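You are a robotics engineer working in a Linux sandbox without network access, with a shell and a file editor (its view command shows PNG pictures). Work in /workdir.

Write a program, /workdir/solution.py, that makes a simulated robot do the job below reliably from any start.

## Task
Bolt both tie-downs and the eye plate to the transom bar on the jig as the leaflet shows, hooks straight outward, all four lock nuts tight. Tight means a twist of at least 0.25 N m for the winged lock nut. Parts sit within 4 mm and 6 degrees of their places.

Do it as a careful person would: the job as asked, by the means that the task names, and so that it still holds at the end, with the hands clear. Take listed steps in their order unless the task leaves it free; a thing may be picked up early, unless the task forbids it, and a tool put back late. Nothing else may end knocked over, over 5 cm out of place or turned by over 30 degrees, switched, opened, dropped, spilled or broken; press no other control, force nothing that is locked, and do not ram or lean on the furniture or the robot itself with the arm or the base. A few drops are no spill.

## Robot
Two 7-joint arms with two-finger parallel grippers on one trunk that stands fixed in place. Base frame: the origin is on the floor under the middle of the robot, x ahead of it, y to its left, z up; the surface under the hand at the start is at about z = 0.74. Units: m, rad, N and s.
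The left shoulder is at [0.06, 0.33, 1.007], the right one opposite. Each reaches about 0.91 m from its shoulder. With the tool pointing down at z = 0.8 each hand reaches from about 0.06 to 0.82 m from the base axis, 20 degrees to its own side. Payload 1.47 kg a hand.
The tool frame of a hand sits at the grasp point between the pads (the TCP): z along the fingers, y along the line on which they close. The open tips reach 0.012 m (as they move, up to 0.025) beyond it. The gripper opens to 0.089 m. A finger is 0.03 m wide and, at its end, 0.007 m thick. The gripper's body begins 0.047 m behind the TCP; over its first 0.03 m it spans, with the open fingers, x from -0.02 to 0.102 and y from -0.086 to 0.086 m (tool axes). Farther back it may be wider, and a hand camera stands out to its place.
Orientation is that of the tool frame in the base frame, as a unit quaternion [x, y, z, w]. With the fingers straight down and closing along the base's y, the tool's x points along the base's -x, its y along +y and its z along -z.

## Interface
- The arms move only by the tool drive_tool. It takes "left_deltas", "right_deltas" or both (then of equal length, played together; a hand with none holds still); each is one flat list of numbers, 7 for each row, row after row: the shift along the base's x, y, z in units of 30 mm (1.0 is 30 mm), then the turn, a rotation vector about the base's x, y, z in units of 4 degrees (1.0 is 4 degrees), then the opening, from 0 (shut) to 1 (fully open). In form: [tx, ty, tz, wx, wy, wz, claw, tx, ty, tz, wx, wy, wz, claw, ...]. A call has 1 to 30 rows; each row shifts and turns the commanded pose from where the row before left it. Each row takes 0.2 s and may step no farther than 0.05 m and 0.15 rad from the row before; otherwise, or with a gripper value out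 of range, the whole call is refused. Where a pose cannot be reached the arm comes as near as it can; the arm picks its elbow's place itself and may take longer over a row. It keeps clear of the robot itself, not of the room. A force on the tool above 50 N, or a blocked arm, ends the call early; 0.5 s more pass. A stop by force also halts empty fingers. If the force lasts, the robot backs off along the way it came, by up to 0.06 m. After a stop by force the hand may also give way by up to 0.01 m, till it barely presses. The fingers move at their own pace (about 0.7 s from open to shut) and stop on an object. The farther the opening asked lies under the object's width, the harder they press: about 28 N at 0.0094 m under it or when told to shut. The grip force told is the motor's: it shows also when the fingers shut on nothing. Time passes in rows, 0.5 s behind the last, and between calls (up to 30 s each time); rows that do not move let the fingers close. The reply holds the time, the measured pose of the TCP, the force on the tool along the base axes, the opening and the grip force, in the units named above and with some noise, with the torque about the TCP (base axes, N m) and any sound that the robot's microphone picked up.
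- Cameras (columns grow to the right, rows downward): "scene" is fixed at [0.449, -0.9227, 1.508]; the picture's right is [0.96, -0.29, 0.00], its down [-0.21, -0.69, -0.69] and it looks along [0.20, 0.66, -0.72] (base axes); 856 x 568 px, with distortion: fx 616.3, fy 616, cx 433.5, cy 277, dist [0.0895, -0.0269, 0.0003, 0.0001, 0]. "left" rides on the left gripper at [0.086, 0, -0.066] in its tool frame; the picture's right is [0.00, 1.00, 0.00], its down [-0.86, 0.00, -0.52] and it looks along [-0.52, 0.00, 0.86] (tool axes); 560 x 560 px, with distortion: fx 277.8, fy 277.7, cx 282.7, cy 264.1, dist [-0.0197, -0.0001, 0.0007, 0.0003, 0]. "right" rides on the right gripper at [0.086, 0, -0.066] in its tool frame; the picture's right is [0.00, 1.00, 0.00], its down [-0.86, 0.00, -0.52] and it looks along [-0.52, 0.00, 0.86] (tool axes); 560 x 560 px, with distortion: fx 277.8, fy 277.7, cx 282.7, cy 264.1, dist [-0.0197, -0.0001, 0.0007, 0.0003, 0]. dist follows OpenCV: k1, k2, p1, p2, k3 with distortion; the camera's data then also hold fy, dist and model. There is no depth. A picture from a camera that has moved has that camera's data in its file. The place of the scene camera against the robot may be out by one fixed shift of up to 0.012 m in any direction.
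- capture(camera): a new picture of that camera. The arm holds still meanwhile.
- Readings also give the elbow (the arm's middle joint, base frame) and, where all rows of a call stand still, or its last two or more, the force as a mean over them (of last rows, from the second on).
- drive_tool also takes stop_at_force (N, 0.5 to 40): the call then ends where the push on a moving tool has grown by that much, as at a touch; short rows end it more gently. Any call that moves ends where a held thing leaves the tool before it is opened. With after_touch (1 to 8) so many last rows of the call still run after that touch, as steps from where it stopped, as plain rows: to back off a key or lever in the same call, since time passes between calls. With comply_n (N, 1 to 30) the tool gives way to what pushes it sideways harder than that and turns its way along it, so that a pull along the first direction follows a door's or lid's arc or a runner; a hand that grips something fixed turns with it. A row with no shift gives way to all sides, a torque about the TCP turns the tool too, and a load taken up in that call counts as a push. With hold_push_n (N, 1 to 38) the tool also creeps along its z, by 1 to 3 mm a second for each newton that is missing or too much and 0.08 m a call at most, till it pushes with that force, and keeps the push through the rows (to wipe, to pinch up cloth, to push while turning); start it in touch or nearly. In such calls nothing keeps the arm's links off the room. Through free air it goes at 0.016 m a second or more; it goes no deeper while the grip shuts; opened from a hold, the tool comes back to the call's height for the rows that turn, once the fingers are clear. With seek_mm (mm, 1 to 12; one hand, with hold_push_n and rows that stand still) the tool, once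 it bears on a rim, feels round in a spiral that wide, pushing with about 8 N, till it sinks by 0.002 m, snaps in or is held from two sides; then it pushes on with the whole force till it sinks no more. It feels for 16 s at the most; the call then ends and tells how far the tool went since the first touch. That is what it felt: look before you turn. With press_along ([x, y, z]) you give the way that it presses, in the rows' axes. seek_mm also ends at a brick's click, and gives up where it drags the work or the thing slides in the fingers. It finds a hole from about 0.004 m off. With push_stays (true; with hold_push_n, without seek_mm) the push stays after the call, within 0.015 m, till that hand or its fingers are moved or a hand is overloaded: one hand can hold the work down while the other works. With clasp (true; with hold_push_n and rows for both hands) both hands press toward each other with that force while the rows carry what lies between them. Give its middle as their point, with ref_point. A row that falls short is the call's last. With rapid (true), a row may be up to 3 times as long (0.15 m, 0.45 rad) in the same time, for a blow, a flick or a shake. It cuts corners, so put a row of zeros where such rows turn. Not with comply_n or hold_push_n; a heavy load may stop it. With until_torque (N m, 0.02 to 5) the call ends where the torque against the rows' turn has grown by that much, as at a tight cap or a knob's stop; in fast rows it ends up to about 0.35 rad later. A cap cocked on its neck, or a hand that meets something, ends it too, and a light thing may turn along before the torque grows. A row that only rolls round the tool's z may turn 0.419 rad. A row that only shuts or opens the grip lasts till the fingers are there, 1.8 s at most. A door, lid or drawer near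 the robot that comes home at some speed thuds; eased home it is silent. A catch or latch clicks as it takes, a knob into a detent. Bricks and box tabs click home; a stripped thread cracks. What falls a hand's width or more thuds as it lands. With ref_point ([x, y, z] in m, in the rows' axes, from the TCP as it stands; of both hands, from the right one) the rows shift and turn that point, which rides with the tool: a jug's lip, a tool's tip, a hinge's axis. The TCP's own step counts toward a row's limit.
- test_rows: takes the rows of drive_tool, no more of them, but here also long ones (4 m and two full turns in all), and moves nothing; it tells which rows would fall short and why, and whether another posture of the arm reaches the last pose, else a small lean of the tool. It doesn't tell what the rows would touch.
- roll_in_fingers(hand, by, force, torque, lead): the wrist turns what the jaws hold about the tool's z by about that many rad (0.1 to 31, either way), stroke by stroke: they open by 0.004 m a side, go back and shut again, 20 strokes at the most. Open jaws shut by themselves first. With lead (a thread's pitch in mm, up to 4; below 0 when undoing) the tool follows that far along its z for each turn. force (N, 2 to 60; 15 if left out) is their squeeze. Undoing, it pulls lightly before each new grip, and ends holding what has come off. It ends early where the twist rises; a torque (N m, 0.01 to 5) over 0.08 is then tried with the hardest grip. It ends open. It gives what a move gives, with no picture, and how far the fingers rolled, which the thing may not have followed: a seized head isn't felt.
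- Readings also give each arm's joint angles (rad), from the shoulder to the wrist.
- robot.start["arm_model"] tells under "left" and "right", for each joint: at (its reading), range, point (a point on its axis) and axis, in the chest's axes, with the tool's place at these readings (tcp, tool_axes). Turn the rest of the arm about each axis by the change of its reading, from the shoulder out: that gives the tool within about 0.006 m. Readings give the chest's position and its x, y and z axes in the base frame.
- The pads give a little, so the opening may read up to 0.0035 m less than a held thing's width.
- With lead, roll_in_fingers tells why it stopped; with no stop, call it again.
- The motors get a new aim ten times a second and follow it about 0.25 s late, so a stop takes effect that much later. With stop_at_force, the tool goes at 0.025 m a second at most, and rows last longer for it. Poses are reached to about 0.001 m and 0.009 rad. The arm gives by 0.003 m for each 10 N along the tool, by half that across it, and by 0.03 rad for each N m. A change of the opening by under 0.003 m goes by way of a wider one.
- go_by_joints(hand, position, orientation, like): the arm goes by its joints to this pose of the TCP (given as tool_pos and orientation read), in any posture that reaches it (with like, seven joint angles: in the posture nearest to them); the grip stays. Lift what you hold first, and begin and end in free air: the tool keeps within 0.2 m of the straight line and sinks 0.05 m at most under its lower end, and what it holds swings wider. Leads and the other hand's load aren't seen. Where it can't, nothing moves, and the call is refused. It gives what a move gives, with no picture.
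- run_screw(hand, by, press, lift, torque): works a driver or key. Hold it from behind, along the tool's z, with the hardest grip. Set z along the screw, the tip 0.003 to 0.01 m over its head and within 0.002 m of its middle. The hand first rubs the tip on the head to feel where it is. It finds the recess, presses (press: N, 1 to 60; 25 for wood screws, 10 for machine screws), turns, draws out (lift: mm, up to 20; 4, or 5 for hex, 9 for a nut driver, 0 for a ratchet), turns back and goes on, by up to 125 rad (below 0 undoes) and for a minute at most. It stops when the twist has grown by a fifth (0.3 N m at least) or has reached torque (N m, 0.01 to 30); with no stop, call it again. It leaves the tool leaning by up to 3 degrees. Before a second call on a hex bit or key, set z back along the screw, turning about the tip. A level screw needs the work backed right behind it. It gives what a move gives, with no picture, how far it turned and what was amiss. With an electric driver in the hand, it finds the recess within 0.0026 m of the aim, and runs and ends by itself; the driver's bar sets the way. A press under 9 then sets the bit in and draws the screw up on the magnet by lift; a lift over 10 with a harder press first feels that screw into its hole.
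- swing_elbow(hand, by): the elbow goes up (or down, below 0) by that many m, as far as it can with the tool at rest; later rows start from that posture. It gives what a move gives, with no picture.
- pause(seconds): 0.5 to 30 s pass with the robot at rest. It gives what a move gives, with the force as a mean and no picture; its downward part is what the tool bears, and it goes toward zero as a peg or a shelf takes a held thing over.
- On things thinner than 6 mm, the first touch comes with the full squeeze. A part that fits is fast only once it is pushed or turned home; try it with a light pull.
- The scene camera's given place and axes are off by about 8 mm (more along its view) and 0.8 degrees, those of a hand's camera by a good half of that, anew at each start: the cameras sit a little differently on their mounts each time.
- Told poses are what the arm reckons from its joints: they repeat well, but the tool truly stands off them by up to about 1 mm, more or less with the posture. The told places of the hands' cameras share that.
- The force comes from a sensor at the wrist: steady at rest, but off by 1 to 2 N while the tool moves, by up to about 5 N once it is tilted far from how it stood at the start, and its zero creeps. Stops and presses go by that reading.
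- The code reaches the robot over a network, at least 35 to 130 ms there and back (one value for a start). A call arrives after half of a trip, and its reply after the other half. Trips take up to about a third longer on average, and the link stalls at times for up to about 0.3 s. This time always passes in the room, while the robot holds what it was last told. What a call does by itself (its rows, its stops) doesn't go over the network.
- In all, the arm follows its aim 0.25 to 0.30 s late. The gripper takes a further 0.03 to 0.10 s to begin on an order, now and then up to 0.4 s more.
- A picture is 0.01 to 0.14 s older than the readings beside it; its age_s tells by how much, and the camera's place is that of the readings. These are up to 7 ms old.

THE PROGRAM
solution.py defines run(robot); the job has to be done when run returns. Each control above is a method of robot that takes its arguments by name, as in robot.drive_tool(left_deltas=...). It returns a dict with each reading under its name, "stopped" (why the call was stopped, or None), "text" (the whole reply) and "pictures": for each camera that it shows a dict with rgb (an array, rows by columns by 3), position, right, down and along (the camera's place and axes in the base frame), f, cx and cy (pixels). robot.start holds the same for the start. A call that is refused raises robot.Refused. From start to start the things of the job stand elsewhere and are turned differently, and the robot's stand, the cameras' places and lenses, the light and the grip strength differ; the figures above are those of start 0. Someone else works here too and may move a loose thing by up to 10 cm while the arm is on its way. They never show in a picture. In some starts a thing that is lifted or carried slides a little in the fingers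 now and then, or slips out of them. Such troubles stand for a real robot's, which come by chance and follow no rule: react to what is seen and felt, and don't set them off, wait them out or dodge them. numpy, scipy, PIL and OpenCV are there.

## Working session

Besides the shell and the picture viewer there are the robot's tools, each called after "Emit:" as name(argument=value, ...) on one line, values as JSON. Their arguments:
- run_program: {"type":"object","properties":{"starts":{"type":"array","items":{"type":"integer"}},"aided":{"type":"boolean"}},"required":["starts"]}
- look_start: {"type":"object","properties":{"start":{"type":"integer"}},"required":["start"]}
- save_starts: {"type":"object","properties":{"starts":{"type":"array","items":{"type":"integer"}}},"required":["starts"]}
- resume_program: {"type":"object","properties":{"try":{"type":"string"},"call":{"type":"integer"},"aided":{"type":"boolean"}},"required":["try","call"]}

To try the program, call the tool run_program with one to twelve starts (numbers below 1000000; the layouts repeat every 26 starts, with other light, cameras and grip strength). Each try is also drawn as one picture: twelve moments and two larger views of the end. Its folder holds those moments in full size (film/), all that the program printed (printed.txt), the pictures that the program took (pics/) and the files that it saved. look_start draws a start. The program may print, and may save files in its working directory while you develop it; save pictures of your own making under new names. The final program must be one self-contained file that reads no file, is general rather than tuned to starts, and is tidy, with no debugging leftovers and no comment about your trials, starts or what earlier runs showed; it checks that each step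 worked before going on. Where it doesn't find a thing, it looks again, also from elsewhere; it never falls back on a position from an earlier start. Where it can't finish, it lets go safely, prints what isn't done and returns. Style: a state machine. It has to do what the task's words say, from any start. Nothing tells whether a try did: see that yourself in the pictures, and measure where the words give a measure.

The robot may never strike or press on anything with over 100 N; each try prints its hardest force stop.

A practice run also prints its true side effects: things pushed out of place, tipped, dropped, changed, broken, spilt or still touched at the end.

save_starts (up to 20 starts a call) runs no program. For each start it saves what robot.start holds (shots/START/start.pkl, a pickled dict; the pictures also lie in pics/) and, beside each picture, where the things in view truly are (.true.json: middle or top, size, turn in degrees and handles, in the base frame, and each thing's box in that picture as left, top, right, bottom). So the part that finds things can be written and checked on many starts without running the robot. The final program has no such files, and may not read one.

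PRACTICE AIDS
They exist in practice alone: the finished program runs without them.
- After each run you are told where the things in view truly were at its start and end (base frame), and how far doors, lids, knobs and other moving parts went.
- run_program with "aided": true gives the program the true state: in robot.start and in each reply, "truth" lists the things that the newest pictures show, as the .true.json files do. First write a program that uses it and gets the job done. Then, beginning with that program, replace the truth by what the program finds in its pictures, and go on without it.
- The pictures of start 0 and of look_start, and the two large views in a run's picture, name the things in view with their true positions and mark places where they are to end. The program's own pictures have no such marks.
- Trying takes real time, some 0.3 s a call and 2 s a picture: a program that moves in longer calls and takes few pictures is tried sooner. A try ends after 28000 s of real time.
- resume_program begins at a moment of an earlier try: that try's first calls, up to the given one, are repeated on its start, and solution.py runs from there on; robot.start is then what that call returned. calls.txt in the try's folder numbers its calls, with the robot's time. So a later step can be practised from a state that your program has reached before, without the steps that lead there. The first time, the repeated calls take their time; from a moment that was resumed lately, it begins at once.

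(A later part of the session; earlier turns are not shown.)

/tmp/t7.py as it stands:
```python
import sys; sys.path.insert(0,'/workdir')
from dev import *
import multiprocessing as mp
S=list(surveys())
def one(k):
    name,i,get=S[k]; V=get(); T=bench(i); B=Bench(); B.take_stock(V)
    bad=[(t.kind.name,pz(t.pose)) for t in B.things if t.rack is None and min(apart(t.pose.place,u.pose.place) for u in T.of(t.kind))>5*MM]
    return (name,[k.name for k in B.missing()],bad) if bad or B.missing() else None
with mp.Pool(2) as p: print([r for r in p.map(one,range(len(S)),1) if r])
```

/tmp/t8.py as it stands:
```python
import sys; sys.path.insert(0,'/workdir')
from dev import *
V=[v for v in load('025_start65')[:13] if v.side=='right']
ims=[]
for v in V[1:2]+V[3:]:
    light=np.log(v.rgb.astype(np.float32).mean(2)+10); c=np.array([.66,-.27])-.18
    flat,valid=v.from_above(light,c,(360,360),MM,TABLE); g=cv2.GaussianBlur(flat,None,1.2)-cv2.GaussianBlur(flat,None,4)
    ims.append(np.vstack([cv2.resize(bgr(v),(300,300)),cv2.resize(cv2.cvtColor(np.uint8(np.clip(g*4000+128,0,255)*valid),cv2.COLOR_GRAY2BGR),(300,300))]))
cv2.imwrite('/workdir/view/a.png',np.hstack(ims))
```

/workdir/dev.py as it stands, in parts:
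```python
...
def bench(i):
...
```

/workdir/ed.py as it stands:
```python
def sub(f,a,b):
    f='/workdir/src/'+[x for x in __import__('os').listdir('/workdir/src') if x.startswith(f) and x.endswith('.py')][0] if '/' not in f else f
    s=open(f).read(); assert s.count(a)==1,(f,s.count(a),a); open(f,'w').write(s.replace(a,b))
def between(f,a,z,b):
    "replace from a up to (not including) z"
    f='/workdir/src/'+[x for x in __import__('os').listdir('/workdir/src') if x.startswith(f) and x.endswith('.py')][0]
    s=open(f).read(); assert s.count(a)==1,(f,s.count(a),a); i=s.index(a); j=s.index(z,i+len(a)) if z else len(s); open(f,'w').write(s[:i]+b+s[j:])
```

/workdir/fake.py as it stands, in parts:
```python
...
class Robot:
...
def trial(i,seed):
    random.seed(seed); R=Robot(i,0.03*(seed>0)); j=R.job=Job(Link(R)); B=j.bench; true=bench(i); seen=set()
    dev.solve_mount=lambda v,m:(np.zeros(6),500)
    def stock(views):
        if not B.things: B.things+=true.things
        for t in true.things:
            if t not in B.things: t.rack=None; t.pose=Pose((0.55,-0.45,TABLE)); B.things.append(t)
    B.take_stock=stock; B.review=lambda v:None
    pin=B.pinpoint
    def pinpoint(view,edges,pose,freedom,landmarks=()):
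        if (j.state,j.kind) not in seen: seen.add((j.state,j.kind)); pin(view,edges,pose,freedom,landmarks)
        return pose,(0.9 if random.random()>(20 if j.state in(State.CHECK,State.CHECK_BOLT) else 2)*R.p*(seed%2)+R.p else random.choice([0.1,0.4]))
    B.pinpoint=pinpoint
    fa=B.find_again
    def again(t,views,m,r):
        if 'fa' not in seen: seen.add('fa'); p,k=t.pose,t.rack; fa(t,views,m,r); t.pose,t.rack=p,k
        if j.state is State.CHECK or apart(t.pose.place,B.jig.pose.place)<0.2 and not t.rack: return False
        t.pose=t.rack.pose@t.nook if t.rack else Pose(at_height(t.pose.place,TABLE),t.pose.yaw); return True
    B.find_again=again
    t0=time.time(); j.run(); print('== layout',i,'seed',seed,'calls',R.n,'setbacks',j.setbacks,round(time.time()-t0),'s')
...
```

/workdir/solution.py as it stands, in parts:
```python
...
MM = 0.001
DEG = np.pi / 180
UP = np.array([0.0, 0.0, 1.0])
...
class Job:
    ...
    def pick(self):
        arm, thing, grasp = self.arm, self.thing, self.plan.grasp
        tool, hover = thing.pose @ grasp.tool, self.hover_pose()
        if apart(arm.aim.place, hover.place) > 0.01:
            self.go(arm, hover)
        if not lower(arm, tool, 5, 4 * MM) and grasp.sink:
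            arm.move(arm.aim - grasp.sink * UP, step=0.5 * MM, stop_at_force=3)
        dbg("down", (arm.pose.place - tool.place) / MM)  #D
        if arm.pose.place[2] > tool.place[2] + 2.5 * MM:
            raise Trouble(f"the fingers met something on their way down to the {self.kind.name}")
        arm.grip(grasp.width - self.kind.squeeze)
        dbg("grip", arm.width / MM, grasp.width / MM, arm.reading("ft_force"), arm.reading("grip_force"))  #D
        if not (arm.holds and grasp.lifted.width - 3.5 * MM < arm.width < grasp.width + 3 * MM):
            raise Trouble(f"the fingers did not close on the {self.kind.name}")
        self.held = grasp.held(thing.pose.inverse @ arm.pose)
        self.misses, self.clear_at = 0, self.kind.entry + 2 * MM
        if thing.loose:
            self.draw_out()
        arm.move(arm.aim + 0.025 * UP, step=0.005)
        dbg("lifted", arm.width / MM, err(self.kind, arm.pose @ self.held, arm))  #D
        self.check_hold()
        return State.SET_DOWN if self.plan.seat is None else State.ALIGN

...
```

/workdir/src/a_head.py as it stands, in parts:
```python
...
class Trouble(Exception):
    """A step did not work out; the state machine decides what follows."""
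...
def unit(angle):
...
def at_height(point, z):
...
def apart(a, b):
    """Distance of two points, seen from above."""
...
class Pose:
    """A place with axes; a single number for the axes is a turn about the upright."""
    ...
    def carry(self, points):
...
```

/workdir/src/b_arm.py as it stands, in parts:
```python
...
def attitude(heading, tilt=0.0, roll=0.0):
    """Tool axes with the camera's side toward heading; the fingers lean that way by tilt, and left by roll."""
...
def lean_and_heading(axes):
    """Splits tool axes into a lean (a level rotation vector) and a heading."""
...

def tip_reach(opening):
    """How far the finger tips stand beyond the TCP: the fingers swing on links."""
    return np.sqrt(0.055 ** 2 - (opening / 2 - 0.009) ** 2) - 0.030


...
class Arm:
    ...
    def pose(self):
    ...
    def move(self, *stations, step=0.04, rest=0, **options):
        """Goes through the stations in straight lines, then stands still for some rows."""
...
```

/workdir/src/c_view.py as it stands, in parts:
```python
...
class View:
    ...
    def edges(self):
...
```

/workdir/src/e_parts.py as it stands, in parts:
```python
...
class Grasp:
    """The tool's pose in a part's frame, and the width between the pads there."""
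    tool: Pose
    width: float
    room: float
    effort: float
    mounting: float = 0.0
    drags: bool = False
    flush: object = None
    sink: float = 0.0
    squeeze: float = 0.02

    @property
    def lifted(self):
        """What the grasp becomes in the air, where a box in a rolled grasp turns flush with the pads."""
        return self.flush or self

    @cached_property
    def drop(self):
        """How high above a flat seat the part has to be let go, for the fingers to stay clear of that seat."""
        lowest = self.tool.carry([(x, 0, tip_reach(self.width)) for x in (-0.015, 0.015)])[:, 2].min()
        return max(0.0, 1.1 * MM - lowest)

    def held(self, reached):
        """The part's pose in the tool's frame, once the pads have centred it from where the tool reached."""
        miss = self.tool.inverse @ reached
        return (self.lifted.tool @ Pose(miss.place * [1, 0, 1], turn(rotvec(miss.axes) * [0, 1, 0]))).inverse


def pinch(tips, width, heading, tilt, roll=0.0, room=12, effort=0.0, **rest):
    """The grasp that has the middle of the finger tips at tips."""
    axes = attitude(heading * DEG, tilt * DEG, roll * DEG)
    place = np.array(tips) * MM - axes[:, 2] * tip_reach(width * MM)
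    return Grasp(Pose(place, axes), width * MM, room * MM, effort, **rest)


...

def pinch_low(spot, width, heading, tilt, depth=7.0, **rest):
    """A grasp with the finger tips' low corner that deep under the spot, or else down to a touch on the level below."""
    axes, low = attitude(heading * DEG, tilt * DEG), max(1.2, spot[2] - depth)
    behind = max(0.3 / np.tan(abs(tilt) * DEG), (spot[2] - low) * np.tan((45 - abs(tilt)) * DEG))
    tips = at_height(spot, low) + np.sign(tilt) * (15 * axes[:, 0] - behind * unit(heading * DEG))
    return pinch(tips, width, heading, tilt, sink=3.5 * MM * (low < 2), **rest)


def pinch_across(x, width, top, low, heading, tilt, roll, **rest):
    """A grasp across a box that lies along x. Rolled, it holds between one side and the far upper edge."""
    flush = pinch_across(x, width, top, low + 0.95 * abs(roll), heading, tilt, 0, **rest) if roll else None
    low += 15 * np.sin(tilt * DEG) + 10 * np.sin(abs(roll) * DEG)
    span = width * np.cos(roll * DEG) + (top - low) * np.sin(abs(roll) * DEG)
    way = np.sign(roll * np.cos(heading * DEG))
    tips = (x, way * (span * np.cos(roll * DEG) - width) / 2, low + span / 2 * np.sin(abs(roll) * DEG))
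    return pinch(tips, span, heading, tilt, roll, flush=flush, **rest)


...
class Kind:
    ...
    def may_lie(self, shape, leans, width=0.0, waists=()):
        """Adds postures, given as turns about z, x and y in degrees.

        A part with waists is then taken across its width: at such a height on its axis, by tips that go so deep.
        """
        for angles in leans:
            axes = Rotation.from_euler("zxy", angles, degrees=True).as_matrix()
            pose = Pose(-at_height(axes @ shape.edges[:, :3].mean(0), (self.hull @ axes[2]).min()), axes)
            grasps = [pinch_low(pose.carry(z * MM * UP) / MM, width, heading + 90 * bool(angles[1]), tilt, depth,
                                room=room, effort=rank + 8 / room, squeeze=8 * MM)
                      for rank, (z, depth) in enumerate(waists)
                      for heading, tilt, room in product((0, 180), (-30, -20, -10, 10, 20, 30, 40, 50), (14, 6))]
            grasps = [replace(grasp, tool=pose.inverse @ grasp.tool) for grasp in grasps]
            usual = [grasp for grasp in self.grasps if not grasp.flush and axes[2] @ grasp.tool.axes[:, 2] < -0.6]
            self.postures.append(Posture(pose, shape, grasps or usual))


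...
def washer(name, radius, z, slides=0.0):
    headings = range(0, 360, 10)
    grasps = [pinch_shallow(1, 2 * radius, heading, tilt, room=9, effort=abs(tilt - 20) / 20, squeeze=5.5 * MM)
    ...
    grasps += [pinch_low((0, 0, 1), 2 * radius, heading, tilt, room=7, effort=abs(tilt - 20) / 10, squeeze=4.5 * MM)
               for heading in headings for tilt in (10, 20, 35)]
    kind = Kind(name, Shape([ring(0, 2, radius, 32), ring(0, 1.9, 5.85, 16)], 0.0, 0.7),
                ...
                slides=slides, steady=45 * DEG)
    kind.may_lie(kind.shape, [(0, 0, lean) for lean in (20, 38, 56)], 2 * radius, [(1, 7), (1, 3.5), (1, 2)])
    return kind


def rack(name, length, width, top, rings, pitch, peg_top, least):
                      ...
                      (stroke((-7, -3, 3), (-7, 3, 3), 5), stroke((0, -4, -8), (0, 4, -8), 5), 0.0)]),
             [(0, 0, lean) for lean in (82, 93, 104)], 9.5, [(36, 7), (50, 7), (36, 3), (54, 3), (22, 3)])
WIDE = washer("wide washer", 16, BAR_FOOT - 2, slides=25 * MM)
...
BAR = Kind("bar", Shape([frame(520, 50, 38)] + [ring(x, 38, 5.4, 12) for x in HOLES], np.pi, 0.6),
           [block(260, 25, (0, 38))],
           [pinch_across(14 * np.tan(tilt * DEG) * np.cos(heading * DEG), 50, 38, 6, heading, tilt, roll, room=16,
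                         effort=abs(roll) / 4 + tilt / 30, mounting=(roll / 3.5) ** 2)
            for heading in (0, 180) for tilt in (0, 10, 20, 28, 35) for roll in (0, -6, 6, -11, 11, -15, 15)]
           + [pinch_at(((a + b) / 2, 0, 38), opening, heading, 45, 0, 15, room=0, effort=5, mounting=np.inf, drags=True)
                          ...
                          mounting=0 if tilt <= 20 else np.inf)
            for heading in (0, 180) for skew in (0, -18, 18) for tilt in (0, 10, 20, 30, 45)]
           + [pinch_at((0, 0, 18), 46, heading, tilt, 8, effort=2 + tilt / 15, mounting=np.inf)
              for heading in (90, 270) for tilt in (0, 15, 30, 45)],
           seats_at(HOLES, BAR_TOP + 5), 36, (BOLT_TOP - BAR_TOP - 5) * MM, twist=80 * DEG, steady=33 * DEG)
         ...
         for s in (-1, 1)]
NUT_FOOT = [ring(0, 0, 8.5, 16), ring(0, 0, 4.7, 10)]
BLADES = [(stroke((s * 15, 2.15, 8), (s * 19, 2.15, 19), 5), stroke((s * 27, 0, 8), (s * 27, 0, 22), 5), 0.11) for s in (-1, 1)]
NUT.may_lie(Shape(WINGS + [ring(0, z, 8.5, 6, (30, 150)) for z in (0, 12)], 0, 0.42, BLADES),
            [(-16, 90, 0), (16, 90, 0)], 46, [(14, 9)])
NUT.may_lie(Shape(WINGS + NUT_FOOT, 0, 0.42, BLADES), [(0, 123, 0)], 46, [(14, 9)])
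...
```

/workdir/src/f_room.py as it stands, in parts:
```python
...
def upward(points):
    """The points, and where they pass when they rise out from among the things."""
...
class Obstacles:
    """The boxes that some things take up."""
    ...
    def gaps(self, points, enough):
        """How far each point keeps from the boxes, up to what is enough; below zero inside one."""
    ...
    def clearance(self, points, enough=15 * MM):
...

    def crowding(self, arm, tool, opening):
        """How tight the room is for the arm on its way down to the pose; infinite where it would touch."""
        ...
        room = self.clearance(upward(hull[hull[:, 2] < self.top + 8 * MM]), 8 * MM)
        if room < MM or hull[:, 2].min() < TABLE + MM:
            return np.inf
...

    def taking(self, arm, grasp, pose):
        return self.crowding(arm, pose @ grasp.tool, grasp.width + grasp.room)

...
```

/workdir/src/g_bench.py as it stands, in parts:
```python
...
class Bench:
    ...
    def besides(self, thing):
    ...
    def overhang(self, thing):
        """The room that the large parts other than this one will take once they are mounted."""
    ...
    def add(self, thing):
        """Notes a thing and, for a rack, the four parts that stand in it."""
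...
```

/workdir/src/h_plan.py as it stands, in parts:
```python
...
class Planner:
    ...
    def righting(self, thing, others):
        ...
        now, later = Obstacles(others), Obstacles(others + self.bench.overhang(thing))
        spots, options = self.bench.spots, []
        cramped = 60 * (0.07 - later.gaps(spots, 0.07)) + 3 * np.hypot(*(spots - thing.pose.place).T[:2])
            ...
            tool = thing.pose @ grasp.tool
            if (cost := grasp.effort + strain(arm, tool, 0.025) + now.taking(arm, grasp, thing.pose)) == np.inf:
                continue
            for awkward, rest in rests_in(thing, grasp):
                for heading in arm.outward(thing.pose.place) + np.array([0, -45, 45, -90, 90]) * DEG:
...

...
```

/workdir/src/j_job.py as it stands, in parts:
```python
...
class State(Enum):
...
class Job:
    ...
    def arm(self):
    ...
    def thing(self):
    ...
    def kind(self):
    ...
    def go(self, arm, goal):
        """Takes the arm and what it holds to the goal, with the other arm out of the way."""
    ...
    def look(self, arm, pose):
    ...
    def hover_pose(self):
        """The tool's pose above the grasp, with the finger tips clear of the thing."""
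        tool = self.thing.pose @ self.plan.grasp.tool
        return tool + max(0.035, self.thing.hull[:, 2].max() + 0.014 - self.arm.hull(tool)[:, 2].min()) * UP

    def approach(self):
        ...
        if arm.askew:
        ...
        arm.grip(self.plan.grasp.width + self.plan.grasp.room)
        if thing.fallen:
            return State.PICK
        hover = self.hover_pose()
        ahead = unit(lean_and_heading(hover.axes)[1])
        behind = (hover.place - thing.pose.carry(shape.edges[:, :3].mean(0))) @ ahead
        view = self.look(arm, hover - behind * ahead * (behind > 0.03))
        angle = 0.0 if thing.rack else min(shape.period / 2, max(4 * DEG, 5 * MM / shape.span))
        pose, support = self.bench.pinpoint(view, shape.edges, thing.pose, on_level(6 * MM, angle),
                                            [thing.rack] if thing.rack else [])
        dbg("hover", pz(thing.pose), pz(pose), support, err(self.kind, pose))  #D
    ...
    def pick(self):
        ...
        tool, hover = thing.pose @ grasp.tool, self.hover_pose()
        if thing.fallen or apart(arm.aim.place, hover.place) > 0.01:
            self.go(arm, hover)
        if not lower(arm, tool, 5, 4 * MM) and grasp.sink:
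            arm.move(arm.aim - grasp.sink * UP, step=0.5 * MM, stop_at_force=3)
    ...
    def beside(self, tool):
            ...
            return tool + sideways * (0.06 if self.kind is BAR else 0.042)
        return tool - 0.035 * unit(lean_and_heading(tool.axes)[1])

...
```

View /workdir/view/a.png

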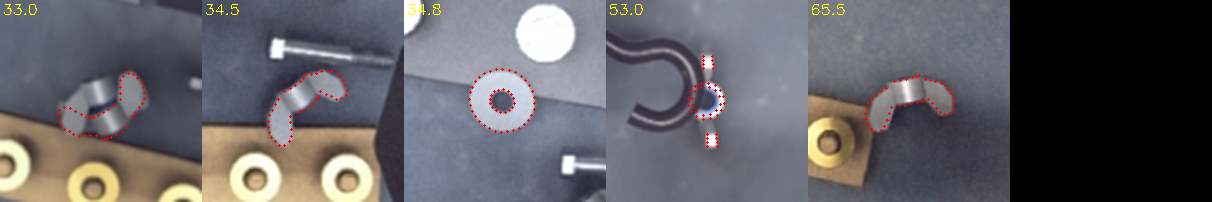

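```bash
cd /workdir; export OMP_NUM_THREADS=1; cat > e1.py <<'E'
from ed import *
between('e_','def pinch_low(','def pinch_across(','''def pinch_low(spot, width, heading, tilt, depth=7.0, roll=0.0, **rest):
    """A grasp with the finger tips' low corner that deep under the spot, or else down to a touch on the level below."""
    axes, floor = attitude(heading * DEG, tilt * DEG, roll * DEG), 1.2 + (width / 2 + 10) * np.sin(abs(roll) * DEG)
    low = max(floor, spot[2] - depth)
    behind = max(0.3 / np.tan(abs(tilt) * DEG), (spot[2] - low) * np.tan((45 - abs(tilt)) * DEG))
    tips = at_height(spot, low) + np.sign(tilt) * (15 * axes[:, 0] - behind * unit(heading * DEG))
    return pinch(tips, width, heading, tilt, roll, sink=3.5 * MM * (low < floor + 1), **rest)


''')
sub('e_','''    return Grasp(Pose(place, axes), width * MM, room * MM, effort, **rest)''','''    return Grasp(Pose(place, axes), width * MM, room * MM, effort, inward=0.06 * (tilt > 55), **rest)''')
sub('e_','''    """The grasp that has the middle of the finger tips at tips."""''','''    """The grasp that has the middle of the finger tips at tips. A very flat one comes down behind and moves inward."""''')
sub('e_','''    sink: float = 0.0
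''','''    sink: float = 0.0
    inward: float = 0.0
''')
between('e_','''        A part with waists''','''        """
        for angles in leans''','''        With waists it is then taken across its width: each gives a height on its axis, the tips' depth and a roll.
''')
between('e_','''            grasps = [pinch_low(pose.carry''','''            grasps = [replace''','''            grasps = [pinch_low(pose.carry(z * MM * UP) / MM, width, heading + 90 * bool(angles[1]), tilt, depth, roll,
                                room=room, effort=rank + 8 / room + 2 * (tilt > 55), squeeze=8 * MM)
                      for rank, (z, depth, roll) in enumerate(waists)
                      for heading, tilt, room in product((0, 180), (-30, -20, -10, 10, 20, 30, 40, 50, 60), (14, 6))]
''')
sub('e_','[(1, 7), (1, 3.5), (1, 2)]','[(1, 7, 0), (1, 3.5, 0), (1, 2, 0)]')
sub('e_','[(36, 7), (50, 7), (36, 3), (54, 3), (22, 3)]','[(36, 7, 0), (50, 7, 0), (36, 3, 0), (54, 3, 0), (22, 3, 0)]')
s=open('/workdir/src/e_parts.py').read().replace('[(14, 9)])','WING_TIPS)'); open('/workdir/src/e_parts.py','w').write(s)
sub('e_','NUT_FOOT = ','WING_TIPS = [(14, 9, 0), (14, 9, -9), (14, 9, 9)]\nNUT_FOOT = ')
sub('e_','for tilt in (10, 20, 35)]','for tilt in (10, 20, 35, 60)]')
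sub('e_','for tilt in (0, 10, 20, 30, 45)]','for tilt in (0, 10, 20, 30, 45, 60)]')
sub('e_','for tilt in (0, 15, 30, 45)]','for tilt in (0, 15, 30, 45, 60)]')
sub('b_','''def tip_reach(''','''def backed(tool, distance):
    """The tool's pose, moved level against its heading."""
    return tool - distance * unit(lean_and_heading(tool.axes)[1])


def tip_reach(''')
between('f_','''    def crowding(self''','''        if room < MM''','''    def crowding(self, arm, tool, opening, inward=0.0):
        """How tight the room is for the arm on its way down, and inward, to the pose; infinite where it would touch."""
        hull, back = arm.hull(tool, opening), backed(tool, inward).place - tool.place
        low = hull[hull[:, 2] < self.top + 8 * MM]
        room = self.clearance(np.vstack([upward(low + back)] + [low, low + back / 2] * bool(inward)), 8 * MM)
''')
sub('f_','grasp.width + grasp.room)','grasp.width + grasp.room, grasp.inward)')
sub('h_','''now.taking(arm, grasp, thing.pose)) == np.inf:
                continue
            for awkward''','''now.taking(arm, grasp, raised)) == np.inf:
                continue
            for awkward''')
sub('h_','spots, options = self.bench.spots, []','spots, raised, options = self.bench.spots, thing.pose + 1.5 * MM * UP, []')
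sub('j_','''        tool = self.thing.pose @ self.plan.grasp.tool
        return tool + max''','''        tool = backed(self.thing.pose @ self.plan.grasp.tool, self.plan.grasp.inward)
        return tool + max''')
sub('j_','''        if thing.fallen:
            return State.PICK
        hover = self.hover_pose()
        ahead = unit(lean_and_heading(hover.axes)[1])
        behind = (hover.place - thing.pose.carry(shape.edges[:, :3].mean(0))) @ ahead
        view = self.look(arm, hover - behind * ahead * (behind > 0.03))
''','''        hover = self.hover_pose()
        if thing.fallen or self.plan.grasp.inward:
            self.go(arm, hover)
            return State.PICK
        behind = (hover.place - thing.pose.carry(shape.edges[:, :3].mean(0))) @ unit(lean_and_heading(hover.axes)[1])
        view = self.look(arm, backed(hover, behind * (behind > 0.03)))
''')
sub('j_','''        if thing.fallen or apart(arm.aim.place, hover.place) > 0.01:
            self.go(arm, hover)
''','''        if apart(arm.aim.place, hover.place) > 0.01:
            self.go(arm, hover)
        if grasp.inward:
            low = tool + 3 * MM * UP
            if arm.move(backed(low, grasp.inward), low, step=5 * MM, stop_at_force=5):
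                raise Trouble(f"the fingers met something on their way to the {self.kind.name}")
''')
sub('j_','return tool - 0.035 * unit(lean_and_heading(tool.axes)[1])','return backed(tool, 0.035)')
E
python3 e1.py; time python3 t8.py bolt wing wide gold eye; python3 t7.py 8 NUT WIDE | grep -e "--"
```

```text
33.0 wing1 r0.54 g-2 ----- 94 [(-1.0, 4.0), (-1.0, 4.0)] | 65.5 wing1 r0.61 g5 ----- 50 [(-0.2, 4.0), (-0.1, 12.0)]
wing1 L4 r0.66 g1 --
wing1 L18 r0.60 g0 --
wing1 L8 r0.58 g8 --
wing1 L20 r0.64 g8 --
wing2 L5 r0.66 g26 --
wing2 L8 r0.66 g1 --
wing3 L4 r0.67 g37 --
wing3 L15 r0.63 g13 --
wing4 L4 r0.66 g7 --
wide1 L20 r0.58 g8 --
wide3 L7 r0.73 g10 --
wide3 L18 r0.70 g2 --
real	0m30.920s
user	0m58.259s
sys	0m0.373s
```

```bash
cd /workdir; export OMP_NUM_THREADS=1; python3 - <<'E'
s=open('fake.py').read()
a=s.index("    def again("); b=s.index("    B.find_again=again")
s=s[:a]+'''    def again(t,views,m,r,po):
        if t.kind not in seen and t.kind.grasps and seed==1: seen.add(t.kind); k=dict(t.__dict__); B.find_again=fa; kr=t.rack and dict(t.rack.__dict__); fa(t,views,m,r,po); B.find_again=again; t.__dict__.update(k); t.rack and t.rack.__dict__.update(kr)
        if j.state is State.CHECK or random.random()<.1: return False
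        if t.rack and random.random()<.3: t.pose=t.rack.pose@t.nook; return True
        if j.state is State.LOCATE and not (t.loose and apart(t.pose.place,j.plan.goal.place)<.03 and j.plan.seat is None and random.random()<.8):
            t.rack=None; t.posture=random.choice(po); O=Obstacles(B.besides(t)+B.overhang(t)); S=B.spots; S=S[(O.gaps(S,.05)>.045)&(S[:,0]<.7)]
            if t.kind is BAR: t.pose=true0[BAR]
            else: t.pose=Pose(random.choice(S),random.uniform(0,7))@t.posture.pose
        return True
    true0={t.kind:t.pose for t in true.things}
'''+s[b:]
open('fake.py','w').write(s)
E
(python3 -u fake.py 5 1 > f1.txt 2>&1 &) ; python3 -u fake.py 11 0 2; sleep 20; cat f1.txt
```

```text
done: all parts are mounted and all four nuts are tight
== layout 11 seed 0 calls 763 setbacks 0 57 s
align: the left arm was stopped on its way: force
approach: the bolt is not where it was seen
review: the right arm was stopped on its way: force
approach: the right arm was stopped on its way: force
choose: no way is left to mount the eye plate
approach: the right arm was stopped on its way: blocked
done: all parts are mounted and all four nuts are tight
== layout 11 seed 2 calls 888 setbacks 6 62 s
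approach: the bolt is not where it was seen
check_bolt: the bolt does not stand upright
check_bolt: the bolt does not stand upright
approach: the wide washer is not where it was seen
approach: the bar is not where it was seen
approach: the tie-down is not where it was seen
approach: the gold washer is not where it was seen
done: all parts are mounted and all four nuts are tight
== layout 5 seed 1 calls 990 setbacks 7 91 s
```

```bash
cd /workdir; ls; wc -l src/*
```

```text
benches.pkl
build.py
cal0.pkl
cands.pkl
cands2.pkl
dev.py
drops
e1.py
ed.py
f1.txt
fake.py
geo.py
kin0.py
lab.py
lib0.py
mont.py
mounts.pkl
old
p.out
pics
runs
shots
solution.py
src
st.py
start0
t.py
t2.py
t3.py
t4.py
t5.py
t6.py
t7.py
t8.py
view
x1.py
x10.py
x11.py
x12.py
x13.py
x14.py
x2.py
x3.py
x4.py
x5.py
x6.py
x7.py
x8.py
x9.py
   101 src/a_head.py
   186 src/b_arm.py
   169 src/c_view.py
   190 src/d_find.py
    65 src/dbg.py
   233 src/e_parts.py
   117 src/f_room.py
   150 src/g_bench.py
   189 src/h_plan.py
   138 src/i_moves.py
   510 src/j_job.py
  2048 total
```

```bash
cd /workdir; cat dev.py; cat build.py; cat src/dbg.py; cat t2.py
```

```text
import glob, pickle, json, sys, time, os
def dbg(*a,**k): pass
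TAG=['']
for f in sorted(glob.glob('/workdir/src/[a-z]_*.py')): exec(compile(open(f).read(),f,'exec'))
from mont import mont
np.set_printoptions(precision=4,suppress=True,linewidth=170)
def load(run):
    if isinstance(run,int): run=glob.glob(f'/workdir/runs/{run:03d}_*')[0]
    elif not run.startswith('/') and not run.startswith('runs'): run=sorted(glob.glob('/workdir/runs/'+run+'*'))[0]
    V=[]
    for p in pickle.load(open(run+'/pics.pkl','rb')):
        v=View.__new__(View); v.__dict__.update(p); v.rgb=cv2.imdecode(p['rgb'],1); v.told=Pose(p['told_place'],p['told_axes']); v.tool=Pose(p['tool'],p['tool_axes']); v.remount(p['mount']); v.n=len(V); V.append(v)
    return V
def bgr(v): return v.rgb[...,::-1].copy()
def truth(i):
    T={}
    for c in ['scene','left','right']:
        for t in json.load(open(f'/workdir/shots/{i%26}/pics/000_{c}.true.json'))['things']: T[(t['name'],tuple(t['centre']))]=t
    return list(T.values())
def survey(i,tags=('survey',)):
    M=pickle.load(open('/workdir/mounts.pkl','rb'))[i]
    V=[v for v in load(glob.glob(f'/workdir/runs/00[789]_start{i}')[0]) if v.tag in tags]
    for v in V: v.remount(M[v.side])
    return V
def ortho(v,c,yaw,L,W,res,z):
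    u,w=np.meshgrid((np.arange(int(L/res))-int(L/res)/2)*res,(np.arange(int(W/res))-int(W/res)/2)*res)
    P=at_height(c,z)+u[...,None]*unit(yaw)-w[...,None]*unit(yaw+np.pi/2)
    return cv2.remap(bgr(v),v.project(P).astype(np.float32),None,cv2.INTER_CUBIC)
def grid(im,res,step=0.01):
    h,w=im.shape[:2]; im=im.copy()
    for k in range(-30,31):
        x=int(round(w/2+k*step/res)); y=int(round(h/2+k*step/res)); l=12 if k%5==0 else 5
        cv2.line(im,(x,0),(x,l),(0,0,255),1); cv2.line(im,(0,y),(l,y),(0,0,255),1)
    return im
def pz(p): return f'({p.place[0]*1e3:.1f} {p.place[1]*1e3:.1f} {p.place[2]*1e3:.1f} y{p.yaw/DEG:.1f} t{np.arccos(min(1,abs(p.axes[2,2])))/DEG:.1f})'
def crop(v,c,half=60,scale=4,marks=()):
    u=v.project(np.asarray(c,float)); x0,y0=np.round(u).astype(int)-half
    im=cv2.resize(cv2.getRectSubPix(bgr(v),(2*half+1,2*half+1),(float(x0+half),float(y0+half))),None,fx=scale,fy=scale,interpolation=cv2.INTER_CUBIC)
    for P,col in zip(marks,[(0,0,255),(0,255,0),(255,255,0),(255,0,255)]):
        for q in v.project(P): cv2.circle(im,tuple(np.round(((q-[x0,y0])+0.5)*scale-0.5).astype(int)),1,col,-1)
    return im
class FakeLink:
    def __init__(s,i=0): s.now=pickle.load(open(f'/workdir/shots/{i}/start.pkl','rb'))
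def bench(i):
    B=Bench(); K={k.name:k for k in EXPECTED}
    for n,p,y in pickle.load(open('/workdir/benches.pkl','rb'))[i]: B.add(Thing(K[n],Pose(p,y)))
    return B
def fake_arms(): L=FakeLink(); return [Arm(L,'left'),Arm(L,'right')]
def tr(v,name,near):
    T=[t for t in (v.truth or []) if name in t['name']]
    return min(T,key=lambda t:np.linalg.norm(np.array(t['centre'])-near)) if T else None
def chart(B,extra=(),label='',k=600):
    im=np.full((int(.62*k),int(1.5*k),3),255,np.uint8); px=lambda P:np.int32(np.c_[(0.7-P[:,1])*k,(1.04-P[:,0])*k]*16)
    for t,col in [(t,(0,0,0)) for t in B.things]+[(t,(0,0,255)) for t in extra]:
        for lo,hi in t.kind.blocks: cv2.polylines(im,[px(t.pose.carry([(lo[0],lo[1],0),(hi[0],lo[1],0),(hi[0],hi[1],0),(lo[0],hi[1],0)]))],True,col,1,cv2.LINE_AA,4)
    for s in(-1,1): cv2.circle(im,tuple(px(np.array([[.06,.33*s]]))[0]),int(.716*k*16),(0,180,0),1,cv2.LINE_AA,4)
    cv2.putText(im,label,(5,20),0,.7,(255,0,0),2); return im
def surveys():
    "(name, layout, overview views) of all runs that have a survey"
    for i in range(26): yield f'007_{i}',i,lambda i=i:survey(i)
    seen=set()
    for d in sorted(glob.glob('/workdir/runs/0[12][0-9]_start*'),reverse=True):
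        n=int(d.split('start')[1])
        if n<26 or n in seen or int(d.split('/')[-1][:3])<16 or not os.path.exists(d+'/log.txt') or open(d+'/log.txt').read().count('] mount')<2: continue
        seen.add(n)
        def get(d=d):
            import re
            M=[np.array(re.sub(r'[\[\]]',' ',l.split('mount')[1]).split()[:6],float)*np.r_[[MM]*3,[DEG]*3] for l in open(d+'/log.txt') if '] mount' in l][:2]
            V=[v for v in load(d)[:13] if v.place[2]>1.1]
            for v in V: v.remount(M[v.side=='right'])
            return V
        yield d.split('/')[-1],n%26,get
def drop_case(f):
    o=pickle.load(open(f,'rb')); K={k.name:k for k in EXPECTED}; V=[]
    for p in o['views']:
        v=View.__new__(View); v.__dict__.update(p); v.tool=Pose(*p['tool']); V.append(v)
    B=Bench(); B.things=[Thing(K[kk],Pose(p,x),seat=s) for kk,p,x,s in o['things']]
    return o,K[o['kind']],B,V
"""build.py [exp.py] [run call]  -> dev solution.py ;  build.py final"""
import sys,glob,pickle,base64,re
a=sys.argv[1:]
src=''.join(open(f).read().rstrip()+'\n\n\n' for f in sorted(glob.glob('/workdir/src/[a-z]_*.py')))
if a==['final']:
    src='\n'.join(l for l in src.split('\n') if not l.endswith('#D')).rstrip()+'\n'
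else:
    exp=open(a.pop(0)).read() if a and a[0].endswith('.py') else 'def main(job): job.run()\n'
    res=None
    if a:
        d=glob.glob(f'/workdir/runs/{a[0]}*')[0]; S=[s for s in pickle.load(open(d+'/states.pkl','rb')) if s[0]==int(a[1])]
        s=S[int(a[2]) if len(a)>2 else -1]; print('resume',d,s[:2]); res=(s[0],base64.b64encode(s[2]).decode())
    src+=open('/workdir/src/dbg.py').read()+f'\nRESUME={res!r}\n'+exp+'\ndef run(robot): dev_run(robot,main)\n'
compile(src,'solution.py','exec'); open('/workdir/solution.py','w').write(src)


# ======================= dev harness
import pickle, time, io, base64, traceback
np.set_printoptions(precision=2,suppress=True,linewidth=200)
PICS=[]; STATES=[]; TAG=['']; CALLS=[0]; T0=time.time(); LINK=[None]; LOG=[]
def dbg(*a,show=False):
    s=f'[{CALLS[0]} {LINK[0].now["time_s"]:.0f}s] '+' '.join(f'{x:.2f}' if isinstance(x,(float,np.floating)) else str(x) for x in a)
    LOG.append(s)
    if show: print(s)
def pz(p): return f'({p.place[0]*1e3:.1f} {p.place[1]*1e3:.1f} {p.place[2]*1e3:.1f} y{p.yaw/DEG:.1f} t{np.arccos(min(1,abs(p.axes[2,2])))/DEG:.1f})'
def tru(name='',near=None):
    T=[t for t in (LINK[0].truth or []) if name in t['name']]
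    if near is not None: T=sorted(T,key=lambda t:np.linalg.norm(np.array(t['centre'])-near))[:1]
    return [(t['centre'],t['yaw'],t['tilt'],t.get('foot_top_z')) for t in T]
STOP=[None]
NAMES={BOLT:('bolt',31.5),WIDE:('wide',1),GOLD:('small gold',1),BAR:('bar',19),EYE:('eye',20.5),TIE:('tie-down',31),NUT:('nut',11)}
def err(K,pose,arm=None):
    if not LINK[0].truth: return ''
    if arm: arm.picture()
    c=pose.carry(np.array([90 if K is TIE else 0,0,NAMES[K][1]])*MM); t=tru(NAMES[K][0],c)
    return f'TRUE{np.round((np.array(t[0][0])-c)/MM,1)} y{wrap(t[0][1]*DEG-pose.yaw,np.pi)/DEG:.1f} t{t[0][2]}' if t else 'TRUE?'
_picture=Arm.picture
def _pic(self):
    v=_picture(self); v.side=self.side; v.tag=TAG[0]; v.t=self.link.now['time_s']; v.q=self.reading('joint angles'); v.n=len(PICS)
    PICS.append({k:getattr(v,k) for k in ['lens','dist','width','side','tag','t','q']}|dict(rgb=cv2.imencode('.png',v.rgb)[1],mount=self.mount.copy(),
        told_axes=v.told.axes,told_place=v.told.place,tool=v.tool.place,tool_axes=v.tool.axes,call=CALLS[0],truth=self.link.truth))
    return v
Arm.picture=_pic
_call=Link.call
Link.truth=None
def _c(self,control,**a):
    CALLS[0]+=1; r=_call(self,control,**a)
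    if 'truth' in r: self.truth=r['truth']['things'] if isinstance(r['truth'],dict) else r['truth']
    self.last=r
    if r.get('stopped') and 'as much as was asked' not in r['stopped']: dbg('  stopped:',r['stopped'])
    snd=[l for l in r.get('text','').split('\n') if 'sound' in l.lower() or 'heard' in l.lower()]
    if snd: dbg('  SOUND',snd)
    return r
Link.call=_c
class _P(pickle.Pickler):
    def persistent_id(s,o):
        if isinstance(o,Link): return 'LINK'
        if isinstance(o,Enum): return f'{type(o).__name__}.{o.name}'
        if type(o).__name__=='Grasp':
            for k,K in zip(('BOLT','WIDE','BAR','EYE','TIE','GOLD','NUT'),LEAFLET_ORDER):
                if o in K.grasps: return f'{k}.grasps[{K.grasps.index(o)}]'
        if isinstance(o,type) or type(o).__name__ in('Shape','Kind'):
            for k,v in globals().items():
                if v is o and (not isinstance(o,type) or o.__module__==Arm.__module__): return k
class _U(pickle.Unpickler):
    def persistent_load(s,k): return LINK[0] if k=='LINK' else eval(k,globals())
def dumps(o):
    b=io.BytesIO(); _P(b,protocol=1).dump(o); return b.getvalue()
def checkpoint(job,label):
    TAG[0]=(job.plan.thing.kind.name+' ' if job.plan.thing else '')+label.lower(); STATES.append((CALLS[0],TAG[0],dumps(job)))
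def dev_run(robot,main):
    LINK[0]=link=Link(robot)
    if RESUME: CALLS[0]=RESUME[0]; job=_U(io.BytesIO(base64.b64decode(RESUME[1]))).load()
    else: job=Job(link)
    try: main(job)
    except Exception: print(traceback.format_exc()[-900:])
    finally:
        pickle.dump(PICS,open('pics.pkl','wb')); pickle.dump(STATES,open('states.pkl','wb')); open('log.txt','w').write('\n'.join(LOG)+'\n')
        print('real',round(time.time()-T0),'sim',link.now['time_s'],'calls',CALLS[0],'pics',len(PICS))
from dev import *
import multiprocessing as mp
KS=[globals()[k] for k in sys.argv[1:] if not k.isdigit()]; I=[int(k) for k in sys.argv[1:] if k.isdigit()] or range(26)
def d(p): return f'{p.arm.side[0]}{"D" if p.grasp.drags else "W" if abs(p.grasp.width-.042)<1e-4 else ""}{np.arccos(min(1,-p.grasp.lifted.tool.axes[2,2]))/DEG:.0f}'+(f'/{np.arcsin(abs(p.grasp.tool.axes[2,1]))/DEG:.0f}' if p.grasp.flush else '')+f':{p.cost:.0f}'
def job(i):
    B=bench(i); P=Planner(fake_arms(),B); s=f'{i:2d}'; t0=time.time(); B.spots
    for K in LEAFLET_ORDER:
        if K in KS: s+=' | '+K.name[:3]
        while B.waiting(K):
            t=B.waiting(K)[0]
            if K in KS:
                p=P.next_step(K)
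                if p.thing is None: s+=' --'
                else:
                    t=p.thing; s+=' '+('' if t.kind is K else '['+t.kind.name[:3]+']')+d(p)
                    if p.seat is None: t.pose=p.goal; t.shifts+=1; s+='>'; continue
            t.seat=B.seat_for(t); t.pose=B.seat_pose(K,t.seat)
    return s.replace('> ','>')+f' {time.time()-t0:.0f}s'
with mp.Pool(2) as p: print('\n'.join(p.map(job,I,1)))
```

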